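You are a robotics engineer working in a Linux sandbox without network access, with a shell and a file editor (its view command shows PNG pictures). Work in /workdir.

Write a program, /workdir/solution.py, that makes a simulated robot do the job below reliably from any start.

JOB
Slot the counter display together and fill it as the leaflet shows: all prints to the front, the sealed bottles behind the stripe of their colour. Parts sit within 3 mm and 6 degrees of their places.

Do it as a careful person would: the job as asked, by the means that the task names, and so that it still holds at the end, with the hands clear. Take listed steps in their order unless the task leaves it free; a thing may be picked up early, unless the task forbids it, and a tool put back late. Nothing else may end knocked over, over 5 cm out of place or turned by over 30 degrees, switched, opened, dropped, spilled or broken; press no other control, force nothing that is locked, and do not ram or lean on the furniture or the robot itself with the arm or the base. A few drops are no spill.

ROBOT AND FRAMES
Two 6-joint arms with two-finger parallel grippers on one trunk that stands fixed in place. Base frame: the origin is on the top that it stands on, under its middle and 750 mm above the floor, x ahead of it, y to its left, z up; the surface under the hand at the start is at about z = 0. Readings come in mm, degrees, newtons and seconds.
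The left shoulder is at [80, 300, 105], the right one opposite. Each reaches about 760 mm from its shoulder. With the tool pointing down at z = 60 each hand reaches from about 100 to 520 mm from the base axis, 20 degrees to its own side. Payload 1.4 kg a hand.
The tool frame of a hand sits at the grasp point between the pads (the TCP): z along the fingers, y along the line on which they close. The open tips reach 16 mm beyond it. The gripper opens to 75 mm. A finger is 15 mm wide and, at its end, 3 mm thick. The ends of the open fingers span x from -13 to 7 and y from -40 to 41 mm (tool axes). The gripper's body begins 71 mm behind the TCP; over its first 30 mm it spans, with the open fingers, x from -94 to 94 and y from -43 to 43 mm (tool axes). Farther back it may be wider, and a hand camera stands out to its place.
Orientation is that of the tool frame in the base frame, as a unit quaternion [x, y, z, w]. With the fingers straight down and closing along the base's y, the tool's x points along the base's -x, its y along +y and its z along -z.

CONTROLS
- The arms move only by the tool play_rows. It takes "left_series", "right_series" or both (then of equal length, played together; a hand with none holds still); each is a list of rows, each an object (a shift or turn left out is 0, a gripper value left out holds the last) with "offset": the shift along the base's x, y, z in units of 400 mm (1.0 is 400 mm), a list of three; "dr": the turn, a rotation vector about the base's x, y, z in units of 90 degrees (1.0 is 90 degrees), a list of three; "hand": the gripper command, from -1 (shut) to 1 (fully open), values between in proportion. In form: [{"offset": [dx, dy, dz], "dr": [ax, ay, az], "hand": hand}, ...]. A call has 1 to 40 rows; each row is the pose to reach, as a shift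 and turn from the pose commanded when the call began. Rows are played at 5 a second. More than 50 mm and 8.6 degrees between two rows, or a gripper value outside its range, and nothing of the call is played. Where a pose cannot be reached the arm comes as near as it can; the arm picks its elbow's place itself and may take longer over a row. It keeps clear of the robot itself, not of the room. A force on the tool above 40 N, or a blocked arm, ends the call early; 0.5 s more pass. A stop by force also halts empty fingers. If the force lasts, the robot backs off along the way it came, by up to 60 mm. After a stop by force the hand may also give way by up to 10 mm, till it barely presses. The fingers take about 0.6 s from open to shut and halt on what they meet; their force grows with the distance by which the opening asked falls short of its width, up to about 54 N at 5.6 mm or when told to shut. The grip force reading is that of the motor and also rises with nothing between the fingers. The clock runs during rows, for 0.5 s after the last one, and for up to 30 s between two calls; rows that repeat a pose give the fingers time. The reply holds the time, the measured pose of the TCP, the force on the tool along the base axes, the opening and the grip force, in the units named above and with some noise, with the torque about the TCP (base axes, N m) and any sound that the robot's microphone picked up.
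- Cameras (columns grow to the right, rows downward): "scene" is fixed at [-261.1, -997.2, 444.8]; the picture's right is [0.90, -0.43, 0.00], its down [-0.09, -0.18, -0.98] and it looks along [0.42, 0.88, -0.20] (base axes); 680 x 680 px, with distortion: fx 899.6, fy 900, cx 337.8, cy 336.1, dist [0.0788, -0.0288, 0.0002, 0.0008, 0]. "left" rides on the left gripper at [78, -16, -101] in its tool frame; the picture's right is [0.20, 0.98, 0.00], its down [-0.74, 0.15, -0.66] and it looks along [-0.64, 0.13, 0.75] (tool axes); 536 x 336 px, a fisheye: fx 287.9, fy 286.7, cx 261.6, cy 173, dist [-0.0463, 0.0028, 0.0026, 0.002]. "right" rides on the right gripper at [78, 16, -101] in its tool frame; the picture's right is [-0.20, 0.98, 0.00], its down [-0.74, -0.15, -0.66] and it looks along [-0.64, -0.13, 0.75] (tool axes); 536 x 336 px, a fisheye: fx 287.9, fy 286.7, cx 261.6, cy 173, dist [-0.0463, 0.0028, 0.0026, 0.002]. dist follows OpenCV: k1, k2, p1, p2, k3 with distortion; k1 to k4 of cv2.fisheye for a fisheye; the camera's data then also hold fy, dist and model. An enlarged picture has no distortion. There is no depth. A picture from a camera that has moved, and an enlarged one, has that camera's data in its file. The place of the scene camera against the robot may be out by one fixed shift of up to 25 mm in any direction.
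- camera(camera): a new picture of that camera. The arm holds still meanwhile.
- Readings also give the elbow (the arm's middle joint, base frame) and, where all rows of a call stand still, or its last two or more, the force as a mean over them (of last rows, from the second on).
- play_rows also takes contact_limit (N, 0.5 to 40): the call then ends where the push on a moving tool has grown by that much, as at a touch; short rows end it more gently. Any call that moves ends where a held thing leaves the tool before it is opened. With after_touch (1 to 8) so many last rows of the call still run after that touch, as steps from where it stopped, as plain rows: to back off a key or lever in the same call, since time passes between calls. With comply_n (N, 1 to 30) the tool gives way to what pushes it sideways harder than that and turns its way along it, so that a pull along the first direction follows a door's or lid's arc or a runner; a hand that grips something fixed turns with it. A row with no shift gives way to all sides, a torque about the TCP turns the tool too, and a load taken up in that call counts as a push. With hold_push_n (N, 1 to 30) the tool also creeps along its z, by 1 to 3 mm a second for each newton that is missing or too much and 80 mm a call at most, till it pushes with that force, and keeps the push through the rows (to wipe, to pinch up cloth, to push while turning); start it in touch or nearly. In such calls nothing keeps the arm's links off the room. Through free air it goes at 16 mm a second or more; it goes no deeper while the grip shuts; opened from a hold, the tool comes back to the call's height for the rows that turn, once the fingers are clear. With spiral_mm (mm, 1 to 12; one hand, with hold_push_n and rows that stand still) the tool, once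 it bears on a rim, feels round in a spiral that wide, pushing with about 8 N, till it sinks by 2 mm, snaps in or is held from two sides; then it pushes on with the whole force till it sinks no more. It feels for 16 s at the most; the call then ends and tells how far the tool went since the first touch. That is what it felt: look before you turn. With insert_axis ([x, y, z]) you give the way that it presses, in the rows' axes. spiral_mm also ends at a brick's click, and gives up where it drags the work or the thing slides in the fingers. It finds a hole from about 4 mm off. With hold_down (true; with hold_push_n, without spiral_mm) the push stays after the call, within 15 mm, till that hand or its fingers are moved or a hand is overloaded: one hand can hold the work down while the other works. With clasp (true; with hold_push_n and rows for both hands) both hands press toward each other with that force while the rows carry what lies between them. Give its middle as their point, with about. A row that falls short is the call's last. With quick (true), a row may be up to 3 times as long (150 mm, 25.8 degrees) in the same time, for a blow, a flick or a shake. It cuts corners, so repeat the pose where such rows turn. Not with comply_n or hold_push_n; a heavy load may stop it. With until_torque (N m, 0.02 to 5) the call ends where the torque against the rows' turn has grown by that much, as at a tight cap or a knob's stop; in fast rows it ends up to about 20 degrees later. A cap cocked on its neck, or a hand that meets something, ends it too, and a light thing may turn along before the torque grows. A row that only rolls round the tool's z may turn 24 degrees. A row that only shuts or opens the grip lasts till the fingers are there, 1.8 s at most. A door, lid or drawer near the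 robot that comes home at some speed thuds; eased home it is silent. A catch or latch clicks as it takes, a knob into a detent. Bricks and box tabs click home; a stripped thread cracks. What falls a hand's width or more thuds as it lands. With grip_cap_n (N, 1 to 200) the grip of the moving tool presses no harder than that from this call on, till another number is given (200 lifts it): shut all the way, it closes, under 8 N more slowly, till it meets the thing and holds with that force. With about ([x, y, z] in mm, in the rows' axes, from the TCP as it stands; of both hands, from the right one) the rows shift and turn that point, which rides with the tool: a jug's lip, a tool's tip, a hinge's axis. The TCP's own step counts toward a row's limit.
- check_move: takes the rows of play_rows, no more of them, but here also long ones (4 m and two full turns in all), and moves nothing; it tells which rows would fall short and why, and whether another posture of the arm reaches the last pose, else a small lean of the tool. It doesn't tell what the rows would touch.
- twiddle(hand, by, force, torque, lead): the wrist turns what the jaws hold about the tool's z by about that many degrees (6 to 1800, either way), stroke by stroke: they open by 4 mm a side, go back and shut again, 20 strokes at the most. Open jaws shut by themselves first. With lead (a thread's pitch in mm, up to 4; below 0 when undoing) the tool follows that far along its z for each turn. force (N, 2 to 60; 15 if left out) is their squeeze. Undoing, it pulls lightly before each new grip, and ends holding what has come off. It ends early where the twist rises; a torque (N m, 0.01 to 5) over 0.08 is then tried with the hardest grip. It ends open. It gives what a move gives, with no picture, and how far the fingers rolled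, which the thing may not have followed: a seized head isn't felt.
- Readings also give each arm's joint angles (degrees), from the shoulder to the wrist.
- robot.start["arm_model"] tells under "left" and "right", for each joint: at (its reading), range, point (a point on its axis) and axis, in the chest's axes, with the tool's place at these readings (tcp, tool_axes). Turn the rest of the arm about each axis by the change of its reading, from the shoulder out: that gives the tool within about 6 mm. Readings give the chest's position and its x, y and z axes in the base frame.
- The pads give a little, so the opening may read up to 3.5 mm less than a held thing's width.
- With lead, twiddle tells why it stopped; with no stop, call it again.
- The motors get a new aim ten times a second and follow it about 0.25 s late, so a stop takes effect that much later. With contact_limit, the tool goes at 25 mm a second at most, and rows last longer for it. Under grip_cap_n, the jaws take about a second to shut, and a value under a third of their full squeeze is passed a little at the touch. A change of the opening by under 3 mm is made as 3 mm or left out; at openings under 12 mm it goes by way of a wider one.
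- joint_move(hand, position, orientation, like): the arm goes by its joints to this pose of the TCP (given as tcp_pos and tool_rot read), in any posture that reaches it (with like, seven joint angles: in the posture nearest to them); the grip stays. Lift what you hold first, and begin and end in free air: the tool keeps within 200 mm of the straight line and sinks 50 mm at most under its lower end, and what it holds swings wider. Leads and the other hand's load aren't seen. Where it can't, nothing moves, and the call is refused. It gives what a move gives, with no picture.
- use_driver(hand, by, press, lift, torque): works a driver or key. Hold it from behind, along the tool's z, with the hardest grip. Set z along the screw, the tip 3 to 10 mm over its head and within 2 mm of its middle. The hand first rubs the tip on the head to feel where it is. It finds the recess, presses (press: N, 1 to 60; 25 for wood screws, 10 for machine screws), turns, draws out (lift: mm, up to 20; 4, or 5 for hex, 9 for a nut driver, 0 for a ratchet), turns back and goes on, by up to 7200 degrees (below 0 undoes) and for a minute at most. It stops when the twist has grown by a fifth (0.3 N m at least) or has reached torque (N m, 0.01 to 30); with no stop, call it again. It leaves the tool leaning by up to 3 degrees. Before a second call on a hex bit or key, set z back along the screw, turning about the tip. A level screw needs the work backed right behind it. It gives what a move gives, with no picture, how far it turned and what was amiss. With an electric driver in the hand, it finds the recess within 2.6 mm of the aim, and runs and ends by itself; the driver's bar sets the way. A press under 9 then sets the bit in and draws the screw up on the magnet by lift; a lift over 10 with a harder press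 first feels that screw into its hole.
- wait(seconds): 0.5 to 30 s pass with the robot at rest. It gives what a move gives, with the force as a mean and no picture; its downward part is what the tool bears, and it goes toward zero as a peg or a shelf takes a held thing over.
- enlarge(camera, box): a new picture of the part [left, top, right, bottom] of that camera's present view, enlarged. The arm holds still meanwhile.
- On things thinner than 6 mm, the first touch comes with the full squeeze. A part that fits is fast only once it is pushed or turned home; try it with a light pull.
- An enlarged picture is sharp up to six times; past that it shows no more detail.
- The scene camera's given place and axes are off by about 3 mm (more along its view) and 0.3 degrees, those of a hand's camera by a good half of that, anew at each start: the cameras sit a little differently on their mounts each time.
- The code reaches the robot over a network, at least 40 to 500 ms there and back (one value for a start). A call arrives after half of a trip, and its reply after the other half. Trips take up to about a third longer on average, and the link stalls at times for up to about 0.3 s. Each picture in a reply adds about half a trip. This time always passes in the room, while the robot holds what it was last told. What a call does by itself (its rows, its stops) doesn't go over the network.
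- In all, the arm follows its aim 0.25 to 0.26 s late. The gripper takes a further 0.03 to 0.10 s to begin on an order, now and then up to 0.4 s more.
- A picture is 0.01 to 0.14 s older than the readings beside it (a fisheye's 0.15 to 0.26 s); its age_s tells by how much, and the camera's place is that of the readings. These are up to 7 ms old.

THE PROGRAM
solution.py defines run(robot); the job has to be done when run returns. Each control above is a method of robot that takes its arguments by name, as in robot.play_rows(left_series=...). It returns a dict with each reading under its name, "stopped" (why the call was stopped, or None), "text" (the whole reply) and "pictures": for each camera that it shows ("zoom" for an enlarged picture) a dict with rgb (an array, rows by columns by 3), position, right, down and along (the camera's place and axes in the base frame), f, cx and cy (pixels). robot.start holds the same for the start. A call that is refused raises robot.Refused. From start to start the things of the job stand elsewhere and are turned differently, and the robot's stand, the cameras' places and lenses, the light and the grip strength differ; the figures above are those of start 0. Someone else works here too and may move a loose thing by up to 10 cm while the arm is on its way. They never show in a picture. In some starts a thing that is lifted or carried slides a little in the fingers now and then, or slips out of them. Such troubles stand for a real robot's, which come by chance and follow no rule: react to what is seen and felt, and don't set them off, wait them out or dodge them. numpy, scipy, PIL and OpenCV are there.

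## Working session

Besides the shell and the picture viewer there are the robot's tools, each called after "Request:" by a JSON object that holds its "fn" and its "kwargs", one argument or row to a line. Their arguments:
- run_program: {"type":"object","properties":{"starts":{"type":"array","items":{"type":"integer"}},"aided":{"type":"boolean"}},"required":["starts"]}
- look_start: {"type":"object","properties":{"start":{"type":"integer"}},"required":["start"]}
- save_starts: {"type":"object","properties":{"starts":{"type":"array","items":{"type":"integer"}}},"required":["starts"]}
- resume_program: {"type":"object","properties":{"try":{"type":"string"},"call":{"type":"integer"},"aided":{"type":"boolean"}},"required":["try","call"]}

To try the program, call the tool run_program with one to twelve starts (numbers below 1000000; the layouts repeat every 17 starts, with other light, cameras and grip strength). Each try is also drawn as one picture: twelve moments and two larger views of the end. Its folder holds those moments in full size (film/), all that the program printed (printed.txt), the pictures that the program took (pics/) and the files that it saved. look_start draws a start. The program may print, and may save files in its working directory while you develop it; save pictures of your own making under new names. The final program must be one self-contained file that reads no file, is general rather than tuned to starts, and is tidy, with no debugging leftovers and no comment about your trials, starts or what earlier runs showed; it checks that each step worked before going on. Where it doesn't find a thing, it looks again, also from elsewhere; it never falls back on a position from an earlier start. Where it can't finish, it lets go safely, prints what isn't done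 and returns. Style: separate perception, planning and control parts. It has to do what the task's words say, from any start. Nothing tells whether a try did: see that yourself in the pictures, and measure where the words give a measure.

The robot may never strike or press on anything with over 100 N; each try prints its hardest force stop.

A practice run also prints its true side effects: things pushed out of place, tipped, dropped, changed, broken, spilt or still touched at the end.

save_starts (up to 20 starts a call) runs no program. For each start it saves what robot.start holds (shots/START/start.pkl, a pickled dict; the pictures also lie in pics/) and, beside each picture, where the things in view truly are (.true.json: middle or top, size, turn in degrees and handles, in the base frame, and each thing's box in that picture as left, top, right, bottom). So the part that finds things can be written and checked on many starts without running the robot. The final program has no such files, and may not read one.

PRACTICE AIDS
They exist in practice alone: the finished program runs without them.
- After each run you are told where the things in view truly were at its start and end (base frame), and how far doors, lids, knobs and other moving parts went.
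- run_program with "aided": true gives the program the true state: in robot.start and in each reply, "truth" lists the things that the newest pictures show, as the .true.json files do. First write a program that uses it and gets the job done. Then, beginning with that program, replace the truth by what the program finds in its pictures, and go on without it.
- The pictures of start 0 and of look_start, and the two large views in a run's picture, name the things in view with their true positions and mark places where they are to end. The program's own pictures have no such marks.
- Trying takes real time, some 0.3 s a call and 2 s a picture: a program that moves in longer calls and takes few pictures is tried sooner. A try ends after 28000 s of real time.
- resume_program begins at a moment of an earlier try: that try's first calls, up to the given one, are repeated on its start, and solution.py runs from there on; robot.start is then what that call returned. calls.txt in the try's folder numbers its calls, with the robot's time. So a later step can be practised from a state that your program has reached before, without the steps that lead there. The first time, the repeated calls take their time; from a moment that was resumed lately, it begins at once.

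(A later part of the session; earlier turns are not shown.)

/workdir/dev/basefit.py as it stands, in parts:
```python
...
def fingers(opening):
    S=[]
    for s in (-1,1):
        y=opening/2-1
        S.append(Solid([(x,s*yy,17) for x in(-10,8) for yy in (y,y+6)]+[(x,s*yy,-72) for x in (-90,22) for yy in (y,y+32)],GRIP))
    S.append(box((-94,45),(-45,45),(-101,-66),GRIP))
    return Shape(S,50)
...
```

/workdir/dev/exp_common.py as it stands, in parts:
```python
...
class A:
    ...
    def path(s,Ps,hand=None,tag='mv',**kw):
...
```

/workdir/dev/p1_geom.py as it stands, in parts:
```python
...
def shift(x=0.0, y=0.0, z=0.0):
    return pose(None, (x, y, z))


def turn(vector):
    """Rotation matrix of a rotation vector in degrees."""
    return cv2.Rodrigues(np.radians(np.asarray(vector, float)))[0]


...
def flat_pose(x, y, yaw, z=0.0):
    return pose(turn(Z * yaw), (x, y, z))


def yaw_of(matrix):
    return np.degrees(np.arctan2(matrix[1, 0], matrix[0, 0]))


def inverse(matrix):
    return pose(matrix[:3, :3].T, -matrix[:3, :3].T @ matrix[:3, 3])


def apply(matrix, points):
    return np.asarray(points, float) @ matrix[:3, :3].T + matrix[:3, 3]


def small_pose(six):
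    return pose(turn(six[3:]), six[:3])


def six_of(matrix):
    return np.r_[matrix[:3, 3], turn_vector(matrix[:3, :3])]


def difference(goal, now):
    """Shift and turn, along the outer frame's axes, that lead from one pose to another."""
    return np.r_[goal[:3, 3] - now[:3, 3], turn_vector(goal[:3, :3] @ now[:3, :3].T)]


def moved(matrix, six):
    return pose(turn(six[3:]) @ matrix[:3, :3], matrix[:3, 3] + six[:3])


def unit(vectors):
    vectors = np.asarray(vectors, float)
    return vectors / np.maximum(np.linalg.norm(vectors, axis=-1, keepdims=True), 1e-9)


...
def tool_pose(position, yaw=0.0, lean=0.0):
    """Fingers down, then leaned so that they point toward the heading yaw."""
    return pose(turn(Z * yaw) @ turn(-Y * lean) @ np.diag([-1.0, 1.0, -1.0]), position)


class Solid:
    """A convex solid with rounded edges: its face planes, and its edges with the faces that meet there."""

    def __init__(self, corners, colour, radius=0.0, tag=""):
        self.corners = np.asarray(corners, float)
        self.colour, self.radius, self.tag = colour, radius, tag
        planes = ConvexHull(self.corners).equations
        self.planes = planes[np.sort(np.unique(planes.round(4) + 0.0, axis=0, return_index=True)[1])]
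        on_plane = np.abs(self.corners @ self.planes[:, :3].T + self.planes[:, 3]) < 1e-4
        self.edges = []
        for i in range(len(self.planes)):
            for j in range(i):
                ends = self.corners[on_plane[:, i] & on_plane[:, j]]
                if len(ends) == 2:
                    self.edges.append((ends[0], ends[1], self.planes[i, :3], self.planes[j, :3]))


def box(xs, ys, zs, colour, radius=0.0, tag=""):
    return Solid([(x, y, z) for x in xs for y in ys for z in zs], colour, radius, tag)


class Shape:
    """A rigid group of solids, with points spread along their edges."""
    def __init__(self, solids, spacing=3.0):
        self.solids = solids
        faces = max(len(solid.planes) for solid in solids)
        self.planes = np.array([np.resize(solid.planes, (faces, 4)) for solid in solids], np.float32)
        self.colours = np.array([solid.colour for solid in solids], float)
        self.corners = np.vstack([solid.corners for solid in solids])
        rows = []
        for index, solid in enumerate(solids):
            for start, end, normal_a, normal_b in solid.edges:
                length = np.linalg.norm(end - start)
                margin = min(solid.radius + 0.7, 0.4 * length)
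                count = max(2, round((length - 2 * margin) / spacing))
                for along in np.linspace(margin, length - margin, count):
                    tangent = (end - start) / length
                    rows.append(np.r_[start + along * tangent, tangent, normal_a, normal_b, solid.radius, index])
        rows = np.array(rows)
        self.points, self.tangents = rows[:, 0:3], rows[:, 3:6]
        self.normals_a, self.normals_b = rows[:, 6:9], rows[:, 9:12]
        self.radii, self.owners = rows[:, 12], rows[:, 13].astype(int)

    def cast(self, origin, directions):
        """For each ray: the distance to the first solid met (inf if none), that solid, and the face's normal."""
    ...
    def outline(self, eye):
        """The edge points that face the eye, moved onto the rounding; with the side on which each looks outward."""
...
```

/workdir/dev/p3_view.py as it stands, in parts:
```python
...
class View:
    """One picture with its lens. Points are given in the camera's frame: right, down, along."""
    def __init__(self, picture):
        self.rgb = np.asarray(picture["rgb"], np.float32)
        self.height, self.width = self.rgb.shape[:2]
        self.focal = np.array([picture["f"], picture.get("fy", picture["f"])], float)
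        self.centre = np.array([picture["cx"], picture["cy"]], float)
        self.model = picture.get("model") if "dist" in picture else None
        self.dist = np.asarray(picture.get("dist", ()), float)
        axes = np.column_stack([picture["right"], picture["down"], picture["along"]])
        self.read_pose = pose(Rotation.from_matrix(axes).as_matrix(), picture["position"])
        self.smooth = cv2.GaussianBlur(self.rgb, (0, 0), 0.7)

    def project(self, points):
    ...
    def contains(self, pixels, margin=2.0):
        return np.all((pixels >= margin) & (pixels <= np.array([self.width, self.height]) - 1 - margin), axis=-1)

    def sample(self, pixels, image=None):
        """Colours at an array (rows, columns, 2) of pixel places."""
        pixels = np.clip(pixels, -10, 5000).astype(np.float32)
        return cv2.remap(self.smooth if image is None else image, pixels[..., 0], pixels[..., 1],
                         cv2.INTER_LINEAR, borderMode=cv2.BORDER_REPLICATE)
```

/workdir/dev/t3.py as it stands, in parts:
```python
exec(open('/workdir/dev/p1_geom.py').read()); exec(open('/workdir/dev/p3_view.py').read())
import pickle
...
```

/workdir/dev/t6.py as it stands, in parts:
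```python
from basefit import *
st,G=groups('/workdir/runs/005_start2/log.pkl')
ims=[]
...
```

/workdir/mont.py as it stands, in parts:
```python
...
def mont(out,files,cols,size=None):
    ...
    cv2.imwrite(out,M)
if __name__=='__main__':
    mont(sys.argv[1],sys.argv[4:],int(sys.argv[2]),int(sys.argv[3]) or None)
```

View /workdir/v/a.png

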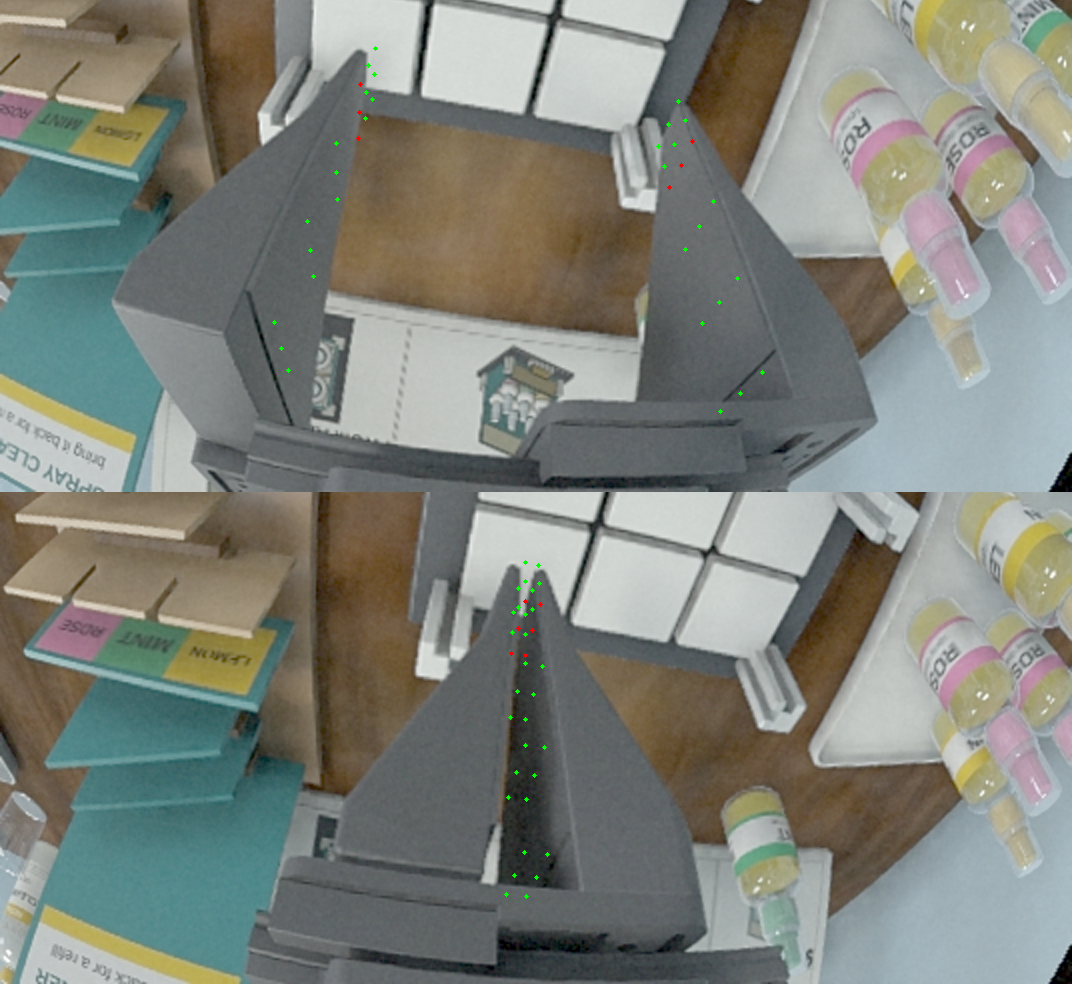

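```bash
mkdir -p /workdir/src; cd /workdir/src; 
python3 - <<'E'
s=open('/workdir/dev/p1_geom.py').read()
open('/workdir/src/1_geom.py','w').write(s)
s=open('/workdir/dev/p3_view.py').read()
open('/workdir/src/3_view.py','w').write(s)
E
cat > 2_things.py <<'E'


# ======================================================================================
# The things of the job
# ======================================================================================

TABLE, WHITE, PLATE, GRIPPER = (60, 38, 20), (190, 195, 190), (40, 45, 52), (35, 35, 38)
KRAFT, TEAL, RACK, RAIL = (135, 110, 75), (20, 85, 90), (115, 85, 62), (75, 55, 38)
YELLOW, GREEN, PINK, PAPER = (170, 145, 20), (35, 115, 70), (140, 70, 115), (170, 172, 175)

FLOOR, TILE_TOP, POST_TOP = 12.0, 20.0, 52.0     # heights on the display's base
PITCH = 45.0                                     # from one bottle's cell to the next
RACK_FLOOR = 8.0


class Thing:
    """A rigid thing that is carried by another, by a hand's camera, or (carrier None) by the room.

    home is where it is expected on its carrier, play how far it may be from there (three shifts and three
    turns along its own axes), and offset where it was last seen.
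    """

    def __init__(self, name, shape):
        self.name, self.shape = name, shape
        self.put(None, np.eye(4), (4, 4, 4, 1, 1, 1))

    def put(self, carrier, home, play):
        self.carrier, self.home, self.offset, self.play = carrier, home, home, np.array(play, float)

    @property
    def pose(self):
        return self.offset if self.carrier is None else self.carrier.pose @ self.offset


class Board(Thing):
    """A board of the kit. Its x runs along it, its y through it and its z up from the middle of its foot."""

    def __init__(self, name, solids, slot, seat, sag=0.0):
        super().__init__(name, Shape(solids, 2.0))
        self.length, self.thickness, self.height = np.ptp(solids[0].corners, axis=0)
        self.length, self.height = np.ptp(self.shape.corners, axis=0)[[0, 2]]
        self.in_rack = pose(turn(Y * sag) @ turn(Z * -90), (slot_x(slot), 0, RACK_FLOOR))
        self.seat = flat_pose(*seat, FLOOR)


def slot_x(slot):
    return -119.0 + 34.0 * slot


def base_shape():
    solids = [box((-82, 62), (-85, 85), (0, FLOOR), PLATE, 2.0)]
    for x in (-PITCH / 2, PITCH / 2):
        for y in (-PITCH, 0, PITCH):
            solids.append(box((x - 20.55, x + 20.55), (y - 20.55, y + 20.55), (FLOOR, TILE_TOP), WHITE, 1.1))
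    pillars = (((37.45, 43.1), (60, 65.6)), ((42.4, 53.5), (64.85, 76.05)),
               ((37.45, 42.4), (70.45, 76.05)), ((47.95, 53.5), (60, 64.85)))
    for a in (-1, 1):
        for b in (-1, 1):
            solids += [box(a * np.array(xs), b * np.array(ys), (FLOOR, POST_TOP), WHITE, 1.0) for xs, ys in pillars]
        solids.append(box((-71 + 1.4 * a, -71 + 7.6 * a), (-31, 31), (FLOOR, TILE_TOP), WHITE, 1.0))
        solids.append(box((-74, -68), (26 * a, 32 * a), (FLOOR, TILE_TOP), WHITE, 1.0))
    return Shape(solids, 2.5)


def rack_shape():
    solids = [box((-135.3, 135.3), (-72.1, 72.1), (0, RACK_FLOOR), RACK, 1.3)]
    for slot, thickness in enumerate((2, 3, 3, 3, 4, 4, 4, 4)):
        for a in (-1, 1):
            xs = slot_x(slot) + a * (thickness / 2 + np.array([0.3, 6.6]))
            solids.append(box(xs, (-34.8, 34.8), (RACK_FLOOR, 19.5 if slot < 4 else 26), RAIL, 1.3))
    return Shape(solids, 4.0)


def kit():
    """The boards by their names, each with its slot in the rack and its seat (x, y, yaw) on the base."""
    def sheet(outline, thickness, colour):
        return Solid([(x, y, z) for x, z in outline for y in (-thickness / 2, thickness / 2)], colour)

    def plain(xs, zs, thickness, colour):
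        return sheet([(x, z) for x in xs for z in zs], thickness, colour)

    def label(xs, zs, colour):
        return box(xs, (-2.05, -1.9), zs, colour)

    side = [sheet([(-42, 0), (42, 0), (42, 85), (-42, 52.3)], 4, TEAL)]
    short = [plain((-43, 43), (25, 50), 3, KRAFT)] + [plain((1.9 * a, 43 * a), (0, 25), 3, KRAFT) for a in (-1, 1)]
    long = [plain((-65.5, 65.5), (0, 25), 3, KRAFT),
            sheet([(a * x, z) for a in (-1, 1) for x, z in ((20.6, 25), (20.6, 47.6), (18.2, 50))], 3, KRAFT)]
    for a in (-1, 1):
        wing = ((24.4, 25), (24.4, 47.6), (26.8, 50), (65.5, 50), (65.5, 25))
        long.append(sheet([(a * x, z) for x, z in wing], 3, KRAFT))
    front = [plain((-64.5, 64.5), (0, 52), 4, TEAL)]
    front += [label((x, x + 39.4), (8.6, 48.7), colour) for x, colour in ((-59.1, YELLOW), (-19.7, GREEN), (19.7, PINK))]
    sign = [plain((-64.5, 64.5), (0, 185), 4, TEAL),
            label((-58.7, 58.7), (141.3, 182.3), PAPER), label((-58.7, 58.7), (134, 141.3), YELLOW)]
    boards = [Board("left side board", side, 5, (0, 68, 0)),
              Board("right side board", side, 6, (0, -68, 0)),
              Board("long divider", long, 3, (0, 0, -90)),
              Board("left short divider", short, 2, (0, PITCH / 2, 0), -3),
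              Board("right short divider", short, 1, (0, -PITCH / 2, 0), -3),
              Board("front board", front, 4, (-45.5, 0, -90)),
              Board("sign", sign, 7, (45.5, 0, -90), 2),
              Board("price ticket", [plain((-25, 25), (0, 32), 2, YELLOW)], 0, (-71, 0, -90), 2)]
    return {board.name: board for board in boards}


def gripper_shape(opening, margin=2.5):
    """Fingers and body in the tool's frame, a little larger than they are."""
    solids = [box((-94, 32), (-45, 45), (-101, -66), GRIPPER)]
    for a in (-1, 1):
        inner = max(opening / 2 - margin, 0)
        tip = [(x, a * y, 16 + margin) for x in (-8 - margin, 7.5 + margin) for y in (inner, opening / 2 + 3 + margin)]
        root = [(x, a * y, -68) for x in (-90, 14 + margin) for y in (inner, opening / 2 + 25 + margin)]
        solids.append(Solid(tip + root, GRIPPER))
    return Shape(solids, 8.0)
E
cat > 4_edges.py <<'E'


class Edges:
    """Edge points of a shape, paired with the places where a picture shows them."""

    def __init__(self, view, shape, placed, scenery, reach):
        """Looks within reach pixels of where the edges are expected, with the shape so placed before the camera."""
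        self.view = view
        points, across, crease, faces_eye = shape.outline(inverse(placed)[:3, 3])
        seen = apply(placed, points)
        index = np.flatnonzero(faces_eye & (seen[:, 2] > 20) & view.contains(view.project(seen), 3))
        seen, outward = seen[index], across[index] @ placed[:3, :3].T
        pixels, distance = view.project(seen), np.linalg.norm(seen, axis=1)

        gap = (0.5 * shape.radii[index, None] + 0.5) * outward
        depth_in, colour_in, shade_in = trace(unit(seen - gap), scenery)
        depth_out, colour_out, shade_out = trace(unit(seen + gap), scenery)
        contrast = colour_out * shade_out[:, None] - colour_in * shade_in[:, None]
        step = view.project(seen + 0.2 * shape.tangents[index] @ placed[:3, :3].T) - pixels
        length = np.linalg.norm(step, axis=1) / 0.2 * distance / view.focal[0]
        along = unit(step)
        normals = along[:, ::-1] * (-1, 1)
        normals *= np.sign(np.sum((view.project(seen + 0.2 * outward) - pixels) * normals, 1))[:, None]
        trust = np.where(np.abs(colour_out - colour_in).max(axis=1) > 1, 1.0, 0.4) * np.minimum(length, 1.0) ** 0.5
        keep = ((np.minimum(depth_in, depth_out) > distance - 4) & (np.linalg.norm(contrast, axis=1) > 15)
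                & (length > 0.25))

        self.points, self.normals, self.trust = points[index[keep]], normals[keep], trust[keep]
        place, strength = view.find_steps(pixels[keep], self.normals, unit(contrast[keep]), reach)
        self.pixels = pixels[keep] + place[:, None] * self.normals
        self.weights = self.trust * np.clip((strength - 2) / 8, 0, 1)

    def errors(self, placed):
        """How far, in pixels, each point misses its edge."""
        return np.sum((self.view.project(apply(placed, self.points)) - self.pixels) * self.normals, 1)

    def equations(self, placed, scale):
        """Normal equations for a small move of the shape along its own axes; errors beyond scale count little."""
        errors = self.errors(placed)
        slope = np.column_stack([self.errors(placed @ shift(*axis * 0.01)) - errors for axis in (X, Y, Z)]) / 0.01
        slope = np.hstack([slope, np.radians(np.cross(self.points, slope))])
        weight = (self.weights / (1 + (errors / scale) ** 2) / (2 * scale)) ** 2
        return slope.T @ (slope * weight[:, None]), slope.T @ (weight * errors)

    def agreement(self, placed, within):
        """The share of the expected edges that the picture shows in their places."""
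        good = (np.abs(self.errors(placed)) < within) & (self.weights > 0)
        return np.sum(good * self.trust ** 2) / (np.sum(self.trust ** 2) + 3)


def trace(directions, scenery):
    """Distance, expected colour and shade along rays from the camera, among (shape, pose) pairs."""
    distance = np.full(len(directions), np.inf)
    colour, shade = np.tile(np.array(TABLE, float), (len(directions), 1)), np.ones(len(directions))
    for shape, placed in scenery:
        origin, rays = inverse(placed)[:3, 3], directions @ placed[:3, :3]
        near = np.flatnonzero(np.linalg.norm(np.cross(shape.middle - origin, rays), axis=1) < shape.extent)
        if len(near):
            reach, solid, normal = shape.cast(origin, rays[near])
            nearer = reach < distance[near]
            near = near[nearer]
            distance[near], colour[near] = reach[nearer], shape.colours[solid[nearer]]
            shade[near] = np.where(normal[nearer, 2] > 0.5, 1.0, 0.7)
    return distance, colour, shade


def fit(view, things, others, reaches):
    """Moves the things, within their play, till their edges lie on the picture's; others only hide them.

    Reaches are in degrees of view. Returns how well each thing agrees with the picture.
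    """
    eye = inverse(view.pose)
    placed = {thing: eye @ thing.pose for thing in things}
    fixed = [(other.shape, eye @ other.pose) for other in others]
    index = {thing: slice(6 * k, 6 * k + 6) for k, thing in enumerate(things)}

    def frame(thing):
        if thing.carrier in placed:
            return placed[thing.carrier]
        return eye if thing.carrier is None else eye @ thing.carrier.pose

    for reach in reaches:
        reach = max(np.radians(reach) * view.focal[0], 2.0)
        scenery = fixed + [(thing.shape, placed[thing]) for thing in things]
        edges = {thing: Edges(view, thing.shape, placed[thing], scenery, reach) for thing in things}
        for _ in range(3):
            normal, right = np.zeros((6 * len(things),) * 2), np.zeros(6 * len(things))
            for thing in things:
                own = index[thing]
                matrix, vector = edges[thing].equations(placed[thing], max(0.5, reach / 3.5))
                slope = np.zeros((6, len(right)))
                slope[:, own] = np.eye(6)
                if thing.carrier in placed:
                    slope[:, index[thing.carrier]] = -carried_motion(thing.home)
                slope /= thing.play[:, None]
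                stray = six_of(inverse(frame(thing) @ thing.home) @ placed[thing]) / thing.play
                normal += slope.T @ slope
                right += slope.T @ stray
                normal[own, own] += matrix
                right[own] += vector
            step = -np.linalg.solve(normal, right)
            placed = {thing: placed[thing] @ small_pose(step[index[thing]]) for thing in things}
    for thing in things:
        thing.offset = inverse(frame(thing)) @ placed[thing]
    within = max(0.8, np.radians(0.1) * view.focal[0])
    return {thing: edges[thing].agreement(placed[thing], within) for thing in things}


def carried_motion(offset):
    """The matrix that turns a small move of a carrier into that of a thing at this offset on it."""
    back = offset[:3, :3].T
    matrix = np.zeros((6, 6))
    matrix[:3, :3] = matrix[3:, 3:] = back
    matrix[:3, 3:] = back @ np.radians(np.cross(np.eye(3), offset[:3, 3])).T
    return matrix


def search(view, things, others, xs, ys, yaws):
    """Finds where on the table the first thing, with those that it carries, looks most like the picture."""
    eye, root = inverse(view.pose), things[0]
    parts = [(thing.shape, inverse(root.pose) @ thing.pose) for thing in things]
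    hiding = [(other.shape, eye @ other.pose) for other in others]
    low, high = root.shape.corners.min(axis=0) - 12, root.shape.corners.max(axis=0) + 12
    spacing = np.sqrt(np.prod((high - low)[:2]) / 1400)
    ground = np.mgrid[low[0]:high[0]:spacing, low[1]:high[1]:spacing, 0:1].reshape(3, -1).T
    ground[:, :2] += np.random.default_rng(0).uniform(-0.5, 0.5, (len(ground), 2)) * spacing

    def best_near(x, y, yaw, span, step):
        placed = eye @ flat_pose(x, y, yaw)
        points = apply(placed, ground)
        rays = unit(points)
        depth, colour, shade = trace(rays, [(shape, placed @ offset) for shape, offset in parts])
        points = np.where(np.isfinite(depth)[:, None], rays * np.minimum(depth, 1e4)[:, None], points)
        shown = np.isinf(trace(rays, hiding)[0]) & view.contains(view.project(points)) & (points[:, 2] > 20)
        if shown.mean() < 0.3:
            return -1.0, x, y, yaw
        moves = np.mgrid[-span:span + 0.1:step, -span:span + 0.1:step, 0:1].reshape(3, -1).T
        found = np.sqrt(view.sample(view.project(points[shown] + (moves @ eye[:3, :3].T)[:, None])))
        wanted = np.sqrt(colour * shade[:, None])[shown]
        found = unit((found - found.mean(axis=1, keepdims=True)).reshape(len(moves), -1))
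        scores = found @ unit((wanted - wanted.mean(axis=0)).ravel()) * min(1.0, shown.mean() / 0.6) ** 0.5
        return (scores.max(), *(moves[scores.argmax(), :2] + (x, y)), yaw)

    coarse = sorted((best_near(x, y, yaw, 20, 8) for x in np.arange(xs[0] + 20, xs[1] + 20, 48)
                     for y in np.arange(ys[0] + 20, ys[1] + 20, 48) for yaw in yaws), reverse=True)
    score, x, y, yaw = max(best_near(x, y, yaw + more, 6, 2) for _, x, y, yaw in coarse[:4] for more in range(-6, 7, 2))
    return flat_pose(x, y, yaw), score
E
cat >> 3_view.py <<'E'

    def find_steps(self, pixels, normals, colours, reach):
        """Along each normal: where the colour changes most in the given way, near the pixel; and by how much."""
        if len(pixels) == 0:
            return np.zeros(0), np.zeros(0)
        offsets = np.arange(-np.ceil(reach) - 1, np.ceil(reach) + 1.1, 0.5)
        line = pixels[:, None] + offsets[None, :, None] * normals[:, None]
        along = (normals[:, ::-1] * (-1, 1))[:, None]
        profile = sum(self.sample(line + k * along) for k in (-1.2, 0.0, 1.2)) / 3
        rise = np.einsum("nsc,nc->ns", profile[:, 2:] - profile[:, :-2], colours)
        before, top, after, offsets = rise[:, :-2], rise[:, 1:-1], rise[:, 2:], offsets[2:-2]
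        peaks = np.where((top >= before) & (top > after), top, 0)
        best = np.arange(len(pixels)), np.argmax(peaks * np.exp(-0.7 * (offsets / reach) ** 2), axis=1)
        bend = np.maximum(2 * top[best] - before[best] - after[best], 1e-6)
        return offsets[best[1]] + np.clip(0.25 * (after[best] - before[best]) / bend, -0.25, 0.25), peaks[best]
E
python3 - <<'E'
import re
s=open('1_geom.py').read()
s=s.replace('''        self.corners = np.vstack([solid.corners for solid in solids])
''','''        self.corners = np.vstack([solid.corners for solid in solids])
        self.middle = (self.corners.min(axis=0) + self.corners.max(axis=0)) / 2
        self.extent = np.linalg.norm(self.corners - self.middle, axis=1).max()
''')
s=s.replace('def __init__(self, corners, colour, radius=0.0, tag=""):','def __init__(self, corners, colour, radius=0.0):').replace('self.colour, self.radius, self.tag = colour, radius, tag','self.colour, self.radius = colour, radius').replace('def box(xs, ys, zs, colour, radius=0.0, tag=""):','def box(xs, ys, zs, colour, radius=0.0):').replace('colour, radius, tag)','colour, radius)')
open('1_geom.py','w').write(s)
s=open('3_view.py').read()
s=s.replace('''        self.smooth = cv2''','''        self.pose = self.read_pose
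        self.smooth = cv2''')
open('3_view.py','w').write(s)
E
cat > 6_kin.py <<'E'


# ======================================================================================
# Planning
# ======================================================================================

JOINTS = [0, 1, 3, 4, 5, 6]


class Kinematics:
    """An arm's joints, and how its true tool and camera lie against their readings."""

    SPREADS = np.r_[[2.0] * 6, 0.3, 0.3, 1.0, 1.0, [1.7] * 3, [0.2] * 3]    # joint zeros, bending, camera mount

    def __init__(self, start, side):
        model, chest = start["arm_model"][side], np.round(start["chest position"])
        self.rest, self.limits = np.array(model["at"])[JOINTS], np.array(model["range"])[JOINTS]
        self.points, self.axes = np.array(model["point"])[JOINTS] + chest, unit(np.array(model["axis"])[JOINTS])
        self.tool = pose(Rotation.from_matrix(np.transpose(model["tool_axes"])).as_matrix(), model["tcp"] + chest)
        self.errors = np.zeros(len(self.SPREADS))

    def chain(self, angles):
        """The tool's pose, and a point and the direction of each joint's axis."""
        link, points, axes = np.eye(4), [], []
        for point, axis, angle in zip(self.points, self.axes, angles - self.rest):
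            points.append(apply(link, point))
            axes.append(link[:3, :3] @ axis)
            rotation = turn(axis * angle)
            link = link @ pose(rotation, point - rotation @ point)
        return link @ self.tool, np.array(points), np.array(axes)

    def forward(self, angles):
        return self.chain(angles)[0]

    def jacobian(self, angles):
        tool, points, axes = self.chain(angles)
        return tool, np.vstack([np.radians(np.cross(axes, tool[:3, 3] - points)).T, axes.T])

    def solve(self, goal, angles):
        """Joint angles that reach the goal, whatever their limits, found from the given ones."""
        angles, weights = np.array(angles, float), np.array([1, 1, 1, 3, 3, 3.0])
        for _ in range(40):
            tool, slope = self.jacobian(angles)
            error, slope = difference(goal, tool) * weights, slope * weights[:, None]
            if np.linalg.norm(error) < 0.003:
                break
            step = np.linalg.solve(slope.T @ slope + 0.01 * np.eye(6), slope.T @ error)
            angles += step * min(1, 20 / np.abs(step).max())
        return angles

    def slack(self, angles):
        """How many degrees the joint nearest to a limit has left."""
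        return min(np.min(angles - self.limits[:, 0]), np.min(self.limits[:, 1] - angles))

    def weight_torques(self, angles):
        tool, points, axes = self.chain(angles)
        centres = np.array([points[1:3].mean(axis=0), points[2:4].mean(axis=0), points[4], points[5],
                            apply(tool, (-10, 0, -95))])
        weights = np.outer([1.4, 1.0, 0.45, 0.4, 0.65], -9.8e-3 * Z)
        return np.array([np.cross(centres[k - 1:] - points[k], weights[k - 1:]).sum(axis=0) @ axes[k] for k in range(1, 5)])

    def misreading(self, angles):
        """True joint angles less the read ones."""
        return self.errors[:6] + np.r_[0, self.errors[6:10] * self.weight_torques(angles), 0]

    def true_tool(self, angles, read):
        return self.forward(angles + self.misreading(angles)) @ inverse(self.forward(angles)) @ read

    def true_camera(self, angles, read):
        return self.true_tool(angles, read) @ small_pose(self.errors[10:])

    def reading_for(self, goal, angles):
        """The joint angles and the pose that are read when the tool truly is at the goal."""
        angles = self.solve(goal, angles)
        angles = angles - self.misreading(angles - self.misreading(angles))
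        return angles, self.forward(angles)


def calibrate(kinematics, sightings, known=()):
    """Fits the arm's errors so that the things seen stand level on the table, each in one place.

    A sighting holds the joint angles, the camera's read pose, a thing, and that thing's pose before the camera.
    The places of the known things are kept; those of the others are fitted too.
    """
    free = list(dict.fromkeys(thing for _, _, thing, _ in sightings if thing not in known))
    count = len(kinematics.SPREADS)

    def residuals(x):
        kinematics.errors = x[:count]
        for thing, place in zip(free, x[count:].reshape(-1, 3)):
            thing.home = thing.offset = flat_pose(*place)
        misses = [difference(thing.pose @ inverse(seen), kinematics.true_camera(angles, read))
                  for angles, read, thing, seen in sightings]
        return np.r_[np.ravel(np.array(misses) / (1, 1, 1, 0.3, 0.3, 0.3)), x[:count] / kinematics.SPREADS]

    start = np.concatenate([kinematics.errors] + [(*thing.pose[:2, 3], yaw_of(thing.pose)) for thing in free])
    return residuals(least_squares(residuals, start, loss="soft_l1", f_scale=2.0, max_nfev=12).x)[:-count]
E
cat > 7_arm.py <<'E'


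# ======================================================================================
# Control
# ======================================================================================

class Trouble(Exception):
    """A step could not be done."""


class Arm:
    """One arm with its gripper and camera. All poses given to it and read from it are true ones."""

    def __init__(self, robot, side):
        self.robot, self.side = robot, side
        self.kinematics = Kinematics(robot.start, side)
        self.lens = View(robot.start["pictures"][side])
        self.camera, self.fingers = Thing("camera", None), Thing("gripper", None)
        self.take(robot.start, self.lens.read_pose)
        self.aim = self.read.copy()          # the pose last commanded, in the readings' terms
        self.lag = np.zeros(6)               # by how much, joint by joint, the aim has to lead

    def take(self, reply, camera=None):
        """Takes in the readings of a reply."""
        side = self.side
        self.read = pose(Rotation.from_quat(reply[side + "_tool_rot"]).as_matrix(), reply[side + "_tcp_pos"])
        self.angles = np.array(reply[side + "_joint angles"])[JOINTS]
        self.opening, self.force = reply[side + "_opening"], np.array(reply[side + "_contact_force"])
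        if camera is not None:
            self.mount = inverse(self.read) @ camera
        self.fingers.shape = gripper_shape(self.opening)
        self.locate(self.read @ self.mount)

    def locate(self, read_camera):
        self.camera.offset = self.kinematics.true_camera(self.angles, read_camera)
        self.fingers.offset = self.kinematics.true_tool(self.angles, read_camera @ inverse(self.mount))

    @property
    def tool(self):
        return self.fingers.pose

    def look(self, points=None):
        """A picture: the whole view, or an enlarged part of it that holds the given points."""
        if points is None:
            picture = self.robot.camera(camera=self.side)["pictures"][self.side]
        else:
            size = np.array([self.lens.width, self.lens.height])
            pixels = np.clip(self.lens.project(apply(inverse(self.camera.pose), points)), 0, size)
            side = int(np.clip(np.ptp(pixels, axis=0).max() + 24, 100, size.min()))
            left, top = np.clip((pixels.min(axis=0) + pixels.max(axis=0) - side) / 2, 0, size - side).astype(int).tolist()
            picture = self.robot.enlarge(camera=self.side, box=[left, top, left + side, top + side])["pictures"]["zoom"]
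        view = View(picture)
        self.locate(view.read_pose)
        view.pose = self.camera.pose
        return view

    def play(self, aims, opening=None, **options):
        """Commands the poses, one a row. Returns whether they were played to the end."""
        for first in range(0, len(aims), 40):
            part = aims[first:first + 40]
            rows = [{"offset": list(six[:3] / 400), "dr": list(six[3:] / 90)}
                    for six in (difference(aim, self.aim) for aim in part)]
            if opening is not None:
                rows[0]["hand"] = float(np.clip(opening / 37.5 - 1, -1, 1))
            reply = self.robot.play_rows(**{self.side + "_series": rows}, **options)
            self.take(reply)
            if reply["stopped"]:
                self.aim = self.read.copy()
                return False
            self.aim = part[-1]
        return True

    def aim_for(self, goal, angles=None):
        angles, _ = self.kinematics.reading_for(goal, self.angles if angles is None else angles)
        return angles, self.kinematics.forward(angles + self.lag)

    def move(self, *goals, step=35.0, opening=None, rest=1, **options):
        """Goes through the goals along straight lines, by at most step a row."""
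        aims, last, angles = [], self.aim, self.angles
        for goal in goals:
            angles, aim = self.aim_for(goal, angles)
            six = difference(aim, last)
            count = int(np.ceil(max(np.linalg.norm(six[:3]) / step, np.linalg.norm(six[3:]) / 7.5, 0.01)))
            aims += [moved(last, six * k / count) for k in range(1, count + 1)]
            last = aim
        return self.play(aims + [last] * rest, opening, **options)

    def grip(self, opening, **options):
        return self.play([self.aim] * 2, opening, **options)
E
cat > /workdir/dev/hooks.py <<'E'


# ---------------- development hooks (not part of the final program) ----------------
import pickle, traceback, time as _time
np.set_printoptions(precision=2, suppress=True, linewidth=200)
LOG = []
class Recorder:
    def __init__(s, robot, first=0):
        s._r = robot; s.start = robot.start; s.Refused = robot.Refused; s.n = first
        LOG.append(('start', s.n, {}, s._strip(robot.start)))
    def _strip(s, r):
        r = dict(r); r['pictures'] = {k: {a: b for a, b in v.items() if a != 'rgb'} for k, v in r.get('pictures', {}).items()}; return r
    def __getattr__(s, name):
        def call(**kw):
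            s.n += 1
            r = getattr(s._r, name)(**kw)
            for p in r.get('pictures', {}).values(): p['call'] = s.n
            LOG.append((name, s.n, kw, s._strip(r)))
            if r.get('stopped'): print('  STOPPED', s.n, r['stopped'], r['text'][:300])
            if 'sound' in r: print('  SOUND', s.n, r['sound'])
            return r
        return call
_view_init = View.__init__
def _vi(s, picture):
    _view_init(s, picture); s.call = picture.get('call', 0)
View.__init__ = _vi
def _state(t):
    return dict(name=t.name, pose=t.pose, home=t.home, offset=t.offset, play=t.play, carrier=None if t.carrier is None else t.carrier.name,
                opening=2 * (np.abs(t.shape.solids[1].corners[:, 1]).max() - 27.5) if t.name == 'gripper' else None)
_fit = fit
def fit(view, things, others, reaches):
    before = [_state(t) for t in things]
    q = _fit(view, things, others, reaches)
    LOG.append(('fit', view.call, dict(camera=view.pose, before=before, after=[_state(t) for t in things], others=[_state(t) for t in others], reaches=reaches), {t.name: v for t, v in q.items()}))
    return q
_run = run
def run(robot):
    global ROBOT
    ROBOT = Recorder(robot)
    try: _run(ROBOT)
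    except Exception: print(traceback.format_exc())
    pickle.dump(LOG, open('log.pkl', 'wb'))
E
cat > /workdir/dev/lib.py <<'E'
import glob,os,sys,json,pickle
def load_src(g, upto='9'):
    for f in sorted(glob.glob('/workdir/src/*.py')):
        if os.path.basename(f)[0]<=upto: exec(compile(open(f).read(),f,'exec'),g)
load_src(globals())
sys.path.append('/workdir'); from mont import mont
np.set_printoptions(precision=2,suppress=True,linewidth=200)
def rundir(r): return sorted(glob.glob(f'/workdir/runs/{r}'))[-1]
def log_of(r): return pickle.load(open(rundir(r)+'/log.pkl','rb'))
def pic_of(r,n,cam='*'):
    f=sorted(glob.glob(f'{rundir(r)}/pics/{n:03d}_{cam}.png'))[0]
    d=json.load(open(f[:-4]+'.json')); d['rgb']=cv2.imread(f)[...,::-1].copy(); return d
def bright(v,sc=1):
    im=np.clip(255*(v.rgb[...,::-1]/255)**.7,0,255).astype(np.uint8)
    return cv2.resize(im,None,fx=sc,fy=sc,interpolation=cv2.INTER_CUBIC)
def dots(im,px,col,sc=1,r=4):
    for a,c in zip(px,col if isinstance(col,list) else [col]*len(px)):
        if np.all(np.abs(a)<5000): cv2.circle(im,tuple(((a+.5)*sc*4-2).astype(int)),r,c,-1,cv2.LINE_AA,2)
_S={}
def shape_of(s):
    if not _S:
        _S.update({k:b.shape for k,b in kit().items()}); _S['base']=base_shape(); _S['rack']=rack_shape()
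    if s['name']=='gripper': return gripper_shape(s['opening'])
    if s['name'] not in _S: _S[s['name']]=bottle_shape(s['name'].split()[0])
    return _S[s['name']]
def rebuild(states,others):
    T={}
    for s in states:
        t=Thing(s['name'],shape_of(s)); t.home,t.offset,t.play=s['home'],s['offset'],s['play']; T[s['name']+str(len(T))]=(t,s)
    for t,s in T.values():
        if s['carrier']:
            c=[u for u,q in T.values() if q['name']==s['carrier']]
            if c: t.carrier=c[0]
            else: t.carrier=Thing(s['carrier'],None); t.carrier.offset=s['pose']@inverse(s['offset'])
    O=[]
    for s in others:
        t=Thing(s['name'],shape_of(s)); t.offset=s['pose']; O.append(t)
    return [t for t,s in T.values()],O
def overlay(v,things,others,sc=1):
    im=bright(v,sc); eye=inverse(v.pose); scn=[(t.shape,eye@t.pose) for t in things+others]
    for t in things:
        e=Edges(v,t.shape,eye@t.pose,scn,max(2,np.radians(.25)*v.focal[0])); er=e.errors(eye@t.pose); w=max(0.8,np.radians(.1)*v.focal[0])
        dots(im,v.project(apply(eye@t.pose,e.points)),[(0,255,0) if abs(a)<w and b>0 else (0,0,255) for a,b in zip(er,e.weights)],sc,int(3+sc))
    return im
def fit_at(r,n,which='after',log=None):
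    e=[e for e in (log or log_of(r)) if e[0]=='fit' and e[1]==n]; e=e[-1] if which=='after' else e[0]
    v=View(pic_of(r,n)); v.pose=e[2]['camera']; return (v,*rebuild(e[2][which],e[2]['others']),e)
if __name__=='__main__':
    r=sys.argv[1]; sc=float(sys.argv[2]); L=log_of(r); ims=[]
    for n in sys.argv[3:]:
        v,T,O,e=fit_at(r,int(n),log=L); im=overlay(v,T,O,sc); cv2.putText(im,n,(5,18),0,.6,(0,255,255),2); ims.append(im)
    mont('/workdir/v/a.png',ims,min(len(ims),max(1,int(1700//ims[0].shape[1]))),ims[0].shape[1])
E
cat /workdir/mont.py; cat /workdir/runs/005_start2/calls.txt | head -12 | cut -c1-150
```

```text
import cv2,sys,numpy as np
def mont(out,files,cols,size=None):
    ims=[cv2.imread(f) if isinstance(f,str) else f for f in files]
    if size: ims=[cv2.resize(i,(size,int(size*i.shape[0]/i.shape[1])),interpolation=cv2.INTER_AREA if size<i.shape[1] else cv2.INTER_CUBIC) for i in ims]
    h=max(i.shape[0] for i in ims); w=max(i.shape[1] for i in ims)
    rows=(len(ims)+cols-1)//cols
    M=np.zeros((rows*h,cols*w,3),np.uint8)
    for k,i in enumerate(ims):
        M[k//cols*h:k//cols*h+i.shape[0],k%cols*w:k%cols*w+i.shape[1]]=i
    cv2.imwrite(out,M)
if __name__=='__main__':
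    mont(sys.argv[1],sys.argv[4:],int(sys.argv[2]),int(sys.argv[3]) or None)
1 1.1 s play_rows
2 4.1 s play_rows
3 5.2 s joint_move
4 6.3 s play_rows
5 6.7 s camera
6 7.1 s enlarge
7 9.0 s play_rows
8 9.3 s camera
9 9.8 s enlarge
10 11.6 s play_rows
11 11.8 s camera
12 12.3 s enlarge
```

```bash
cd /workdir/src; cat >> 7_arm.py <<'E'

    def settle(self, goal, within=0.8, tries=3, **options):
        """Learns how far the joints stay behind their aim here, and makes up for it."""
        for _ in range(tries):
            six = difference(goal, self.tool)
            if max(np.linalg.norm(six[:3]), 2 * np.linalg.norm(six[3:])) < within:
                break
            miss = np.linalg.solve(self.kinematics.jacobian(self.angles)[1], six)
            self.lag = np.clip(self.lag + miss, -3, 3)
            self.move(goal, **options)

    def within_reach(self, goal, about=(0, 0, 0)):
        """The goal, leaned outward about a point of the tool as little as the wrist's limit asks."""
        pivot = apply(goal, about)
        axis = np.cross(unit((pivot - self.kinematics.points[0]) * (1, 1, 0)), Z)
        angles = self.angles
        for lean in range(0, 60, 2):
            leaned = shift(*pivot) @ pose(turn(axis * lean)) @ shift(*-pivot) @ goal
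            angles = self.kinematics.reading_for(leaned, angles)[0]
            if angles[3] < self.kinematics.limits[3, 1] - 2:
                break
        return leaned
E
cat > 8_job.py <<'E'


class Job:
    def __init__(self, robot):
        self.left, self.right = Arm(robot, "left"), Arm(robot, "right")
        self.base, self.rack, self.boards = Thing("base", base_shape()), Thing("rack", rack_shape()), kit()
        for board in self.boards.values():
            board.put(self.rack, board.in_rack, (2, 0.3, 0.1, 1.5, 0.1, 0.3))

    def on(self, carrier):
        """A thing and the boards that it carries."""
        return [carrier] + [board for board in self.boards.values() if board.carrier is carrier]

    def observe(self, arm, things, points=None, reaches=(1.2, 0.7, 0.4, 0.25, 0.2), view=None):
        view = view or arm.look(points)
        others = [arm.fingers] + [t for t in self.on(arm.camera)[1:] + self.on(self.base) + self.on(self.rack)
                                  if t not in things]
        for thing in things:
            if thing.carrier is None:
                thing.home = thing.offset
        return view, fit(view, things, others, reaches)

    def survey(self, arm, stations, known=()):
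        sightings = []
        for count, station in enumerate(stations):
            arm.move(arm.within_reach(station), opening=75 if count == 0 else 10)
            view = arm.look()
            for root, area in ((self.base, ((200, 390), (140, 380))), (self.rack, ((280, 420), (-40, 160)))):
                things = self.on(root)
                if count == 0 and not known:
                    root.offset, score = search(view, things, [arm.fingers], *area, (-14, 0, 14))
                    print('search', root.name, six_of(root.pose), score)
                before = root.offset
                root.play = np.array((20, 20, 20, 5, 5, 5) if count < 2 else (4, 4, 4, 1, 1, 1), float)
                _, quality = self.observe(arm, things, view=view, reaches=(2.5, 2, 1.5, 1, 0.7, 0.4, 0.25, 0.2)[0 if count < 2 else 3:])
                print(count, view.call, root.name, six_of(root.pose), {t.name[:7]: round(q, 2) for t, q in quality.items()})
                if quality[root] > 0.45:
                    sightings.append((arm.angles, view.read_pose, root, inverse(view.pose) @ root.pose))
                root.offset = before
                res = calibrate(arm.kinematics, sightings, known)
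                arm.locate(view.read_pose); view.pose = arm.camera.pose
        print(arm.kinematics.errors); print(res.reshape(-1, 6) * (1, 1, 1, .3, .3, .3))
        print(six_of(self.base.pose), six_of(self.rack.pose))

    def pick_board(self, arm, board, grasp):
        goal = lambda up: shift(z=up) @ self.rack.pose @ flat_pose(board.offset[0, 3], board.offset[1, 3], -90, RACK_FLOOR) @ grasp
        arm.move(arm.within_reach(goal(55)), opening=24)
        view, q = self.observe(arm, self.on(self.rack))
        print('pick look', view.call, six_of(self.rack.pose), six_of(board.offset), q[self.rack], q[board])
        arm.move(goal(10), goal(0), step=20)
        arm.settle(goal(0), within=1.2)
        view, q = self.observe(arm, self.on(self.rack))
        print('at grasp', view.call, difference(goal(0), arm.tool), q[self.rack], q[board], arm.lag)
        arm.settle(goal(0), within=1.2)
        arm.grip(0)
        board.home = board.offset
        board.play = np.array((0.3, 1, 0.2, 2, 0.2, 1))
        view, q = self.observe(arm, self.on(self.rack))
        print('gripped', view.call, arm.opening, arm.force, six_of(self.rack.pose), q[self.rack], q[board], six_of(inverse(arm.tool) @ board.pose))
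        board.put(arm.camera, inverse(arm.camera.pose) @ board.pose, (0.3, 0.4, 0.3, 0.5, 0.3, 0.5))
        arm.move(goal(25), step=8, rest=0)
        print('lifted', arm.force, difference(goal(25), arm.tool))
        arm.move(arm.within_reach(goal(58)), arm.within_reach(shift(-20, 100, 10) @ goal(58)))

    def place_board(self, arm, board, variant):
        held = lambda: inverse(arm.tool) @ board.pose
        seat = lambda: self.base.pose @ board.seat
        tool_for = lambda rel: seat() @ rel @ inverse(held())
        state = lambda: six_of(inverse(seat()) @ board.pose)
        def look(tag, zoom=True):
            pts = apply(seat(), [(x, y, z) for x in (-55, 55) for y in (-20, 20) for z in (0, 50)])
            view, q = self.observe(arm, self.on(self.base) + [board], pts if zoom else None)
            print(tag, view.call, 'board', state(), 'base', six_of(self.base.pose), 'held', six_of(held()), '%.2f %.2f' % (q[self.base], q[board]), arm.force)
        top = POST_TOP - FLOOR
        arm.move(arm.within_reach(tool_for(shift(z=top + 50))), tool_for(shift(z=top + 12)))
        look('high', False); look('high')
        tilt = pose(turn(Y * -3), (-42, 0, 0)) @ shift(42, 0, 0) if variant else np.eye(4)
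        want = lambda z, x=0, y=0, a=0: shift(x, y, top + z) @ shift(-42) @ pose(turn(Z * a)) @ shift(42) @ tilt
        x0 = 1.5 if variant else 0
        arm.move(tool_for(want(3, x0)), step=5)
        for k in range(3):
            arm.settle(tool_for(want(3, x0)), within=0.4, tries=1); look('hover')
        for z in (0, -2, -4, -6, -8):
            arm.move(tool_for(want(z, x0))); print('  down', z, state(), arm.force)
        look('down')
        for amp in (2, 4):
            arm.move(*[tool_for(want(-8, x0, y)) for y in (amp, -amp, 0)], step=0.7); look('sweep y')
        if variant:
            arm.move(tool_for(want(-10, -3)), step=1); look('back')
            arm.move(*[tool_for(want(-10, -3, 0, a)) for a in (2, -2, 0)], step=0.4); look('sweep a')
        else:
            arm.move(*[tool_for(want(-8, x, 0)) for x in (4, -4, 0)], step=0.7); look('sweep x')
        if state()[2] < top - (6 if variant else 2):
            arm.move(tool_for(shift(z=top - 12)), tool_for(shift(z=-5)), step=4); look('home')
            arm.grip(20)
            board.put(self.base, board.seat, (0.3, 0.3, 3, 0.5, 1, 0.3))
            arm.move(shift(z=50) @ arm.tool); look('free')


def run(robot):
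    job = Job(robot)
    left = job.left
    left.move(left.within_reach(pose(left.tool[:3, :3], (*left.tool[:2, 3], 170))))
    job.survey(left, [tool_pose((290, 200, 170)), tool_pose((270, 170, 140), -20), tool_pose((300, 190, 150), -80), tool_pose((330, 230, 170), 0, 25), tool_pose((330, 130, 150), -90, 15)])
    board = job.boards["left side board"]
    job.pick_board(left, board, tool_pose((0, 0, 58)))
    job.place_board(left, board, int(robot.start['right_tcp_pos'][0]) % 2)
E
cat > /workdir/build.sh <<'E'
#!/bin/sh
cd /workdir; cat src/*.py > solution.py
[ "$1" = final ] || cat dev/hooks.py >> solution.py
python3 -m py_compile solution.py
E
chmod +x /workdir/build.sh; /workdir/build.sh
cd /workdir/dev; cat > t7.py <<'E'
from lib import *
import time
log=pickle.load(open('/workdir/runs/005_start2/log.pkl','rb'))
class R: start=log[0][1]
job=Job(R); arm=job.left
for e in log:
    if e[0] in('mv','jm') and e[1]=='left': arm.take(e[3])
    if e[0]=='pic':
        v=View(e[4]['pictures']['left']); arm.locate(v.read_pose); break
for root,area in ((job.base,((200,390),(140,380))),(job.rack,((280,420),(-40,160)))):
    t=time.time(); root.offset,s=search(v,job.on(root),[arm.fingers],*area,(-14,0,14)); print(six_of(root.pose),s,time.time()-t)
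    root.play=np.array((20,20,20,5,5,5.)); t=time.time()
    _,q=job.observe(arm,job.on(root),view=v,reaches=(2.5,2,1.5,1,.7,.4,.25,.2)); print(six_of(root.pose),{t.name:round(x,2) for t,x in q.items()},time.time()-t)
im=overlay(v,job.on(job.base)+job.on(job.rack),[arm.fingers],2)
dots(im,v.project(apply(inverse(v.pose)@arm.tool,arm.fingers.shape.points)),(255,0,0),2)
cv2.imwrite('/workdir/v/a.png',im)
E
OMP_NUM_THREADS=1 python3 t7.py
```

```text
[294. 288.   0.   0.   0.   0.] 0.9198593338438691 1.7945277690887451
[292.53 289.     2.61   0.3   -0.52  -0.63] {'base': np.float64(0.9)} 0.31475377082824707
[350.  88.   0.   0.   0.   0.] 0.6475678289308586 1.2558867931365967
[349.67  88.47   2.34   0.13  -0.41  -0.64] {'rack': np.float64(0.63), 'left side board': np.float64(0.83), 'right side board': np.float64(0.82), 'long divider': np.float64(0.69), 'left short divider': np.float64(0.75), 'right short divider': np.float64(0.73), 'front board': np.float64(0.93), 'sign': np.float64(0.73), 'price ticket': np.float64(0.64)} 0.8809969425201416
```

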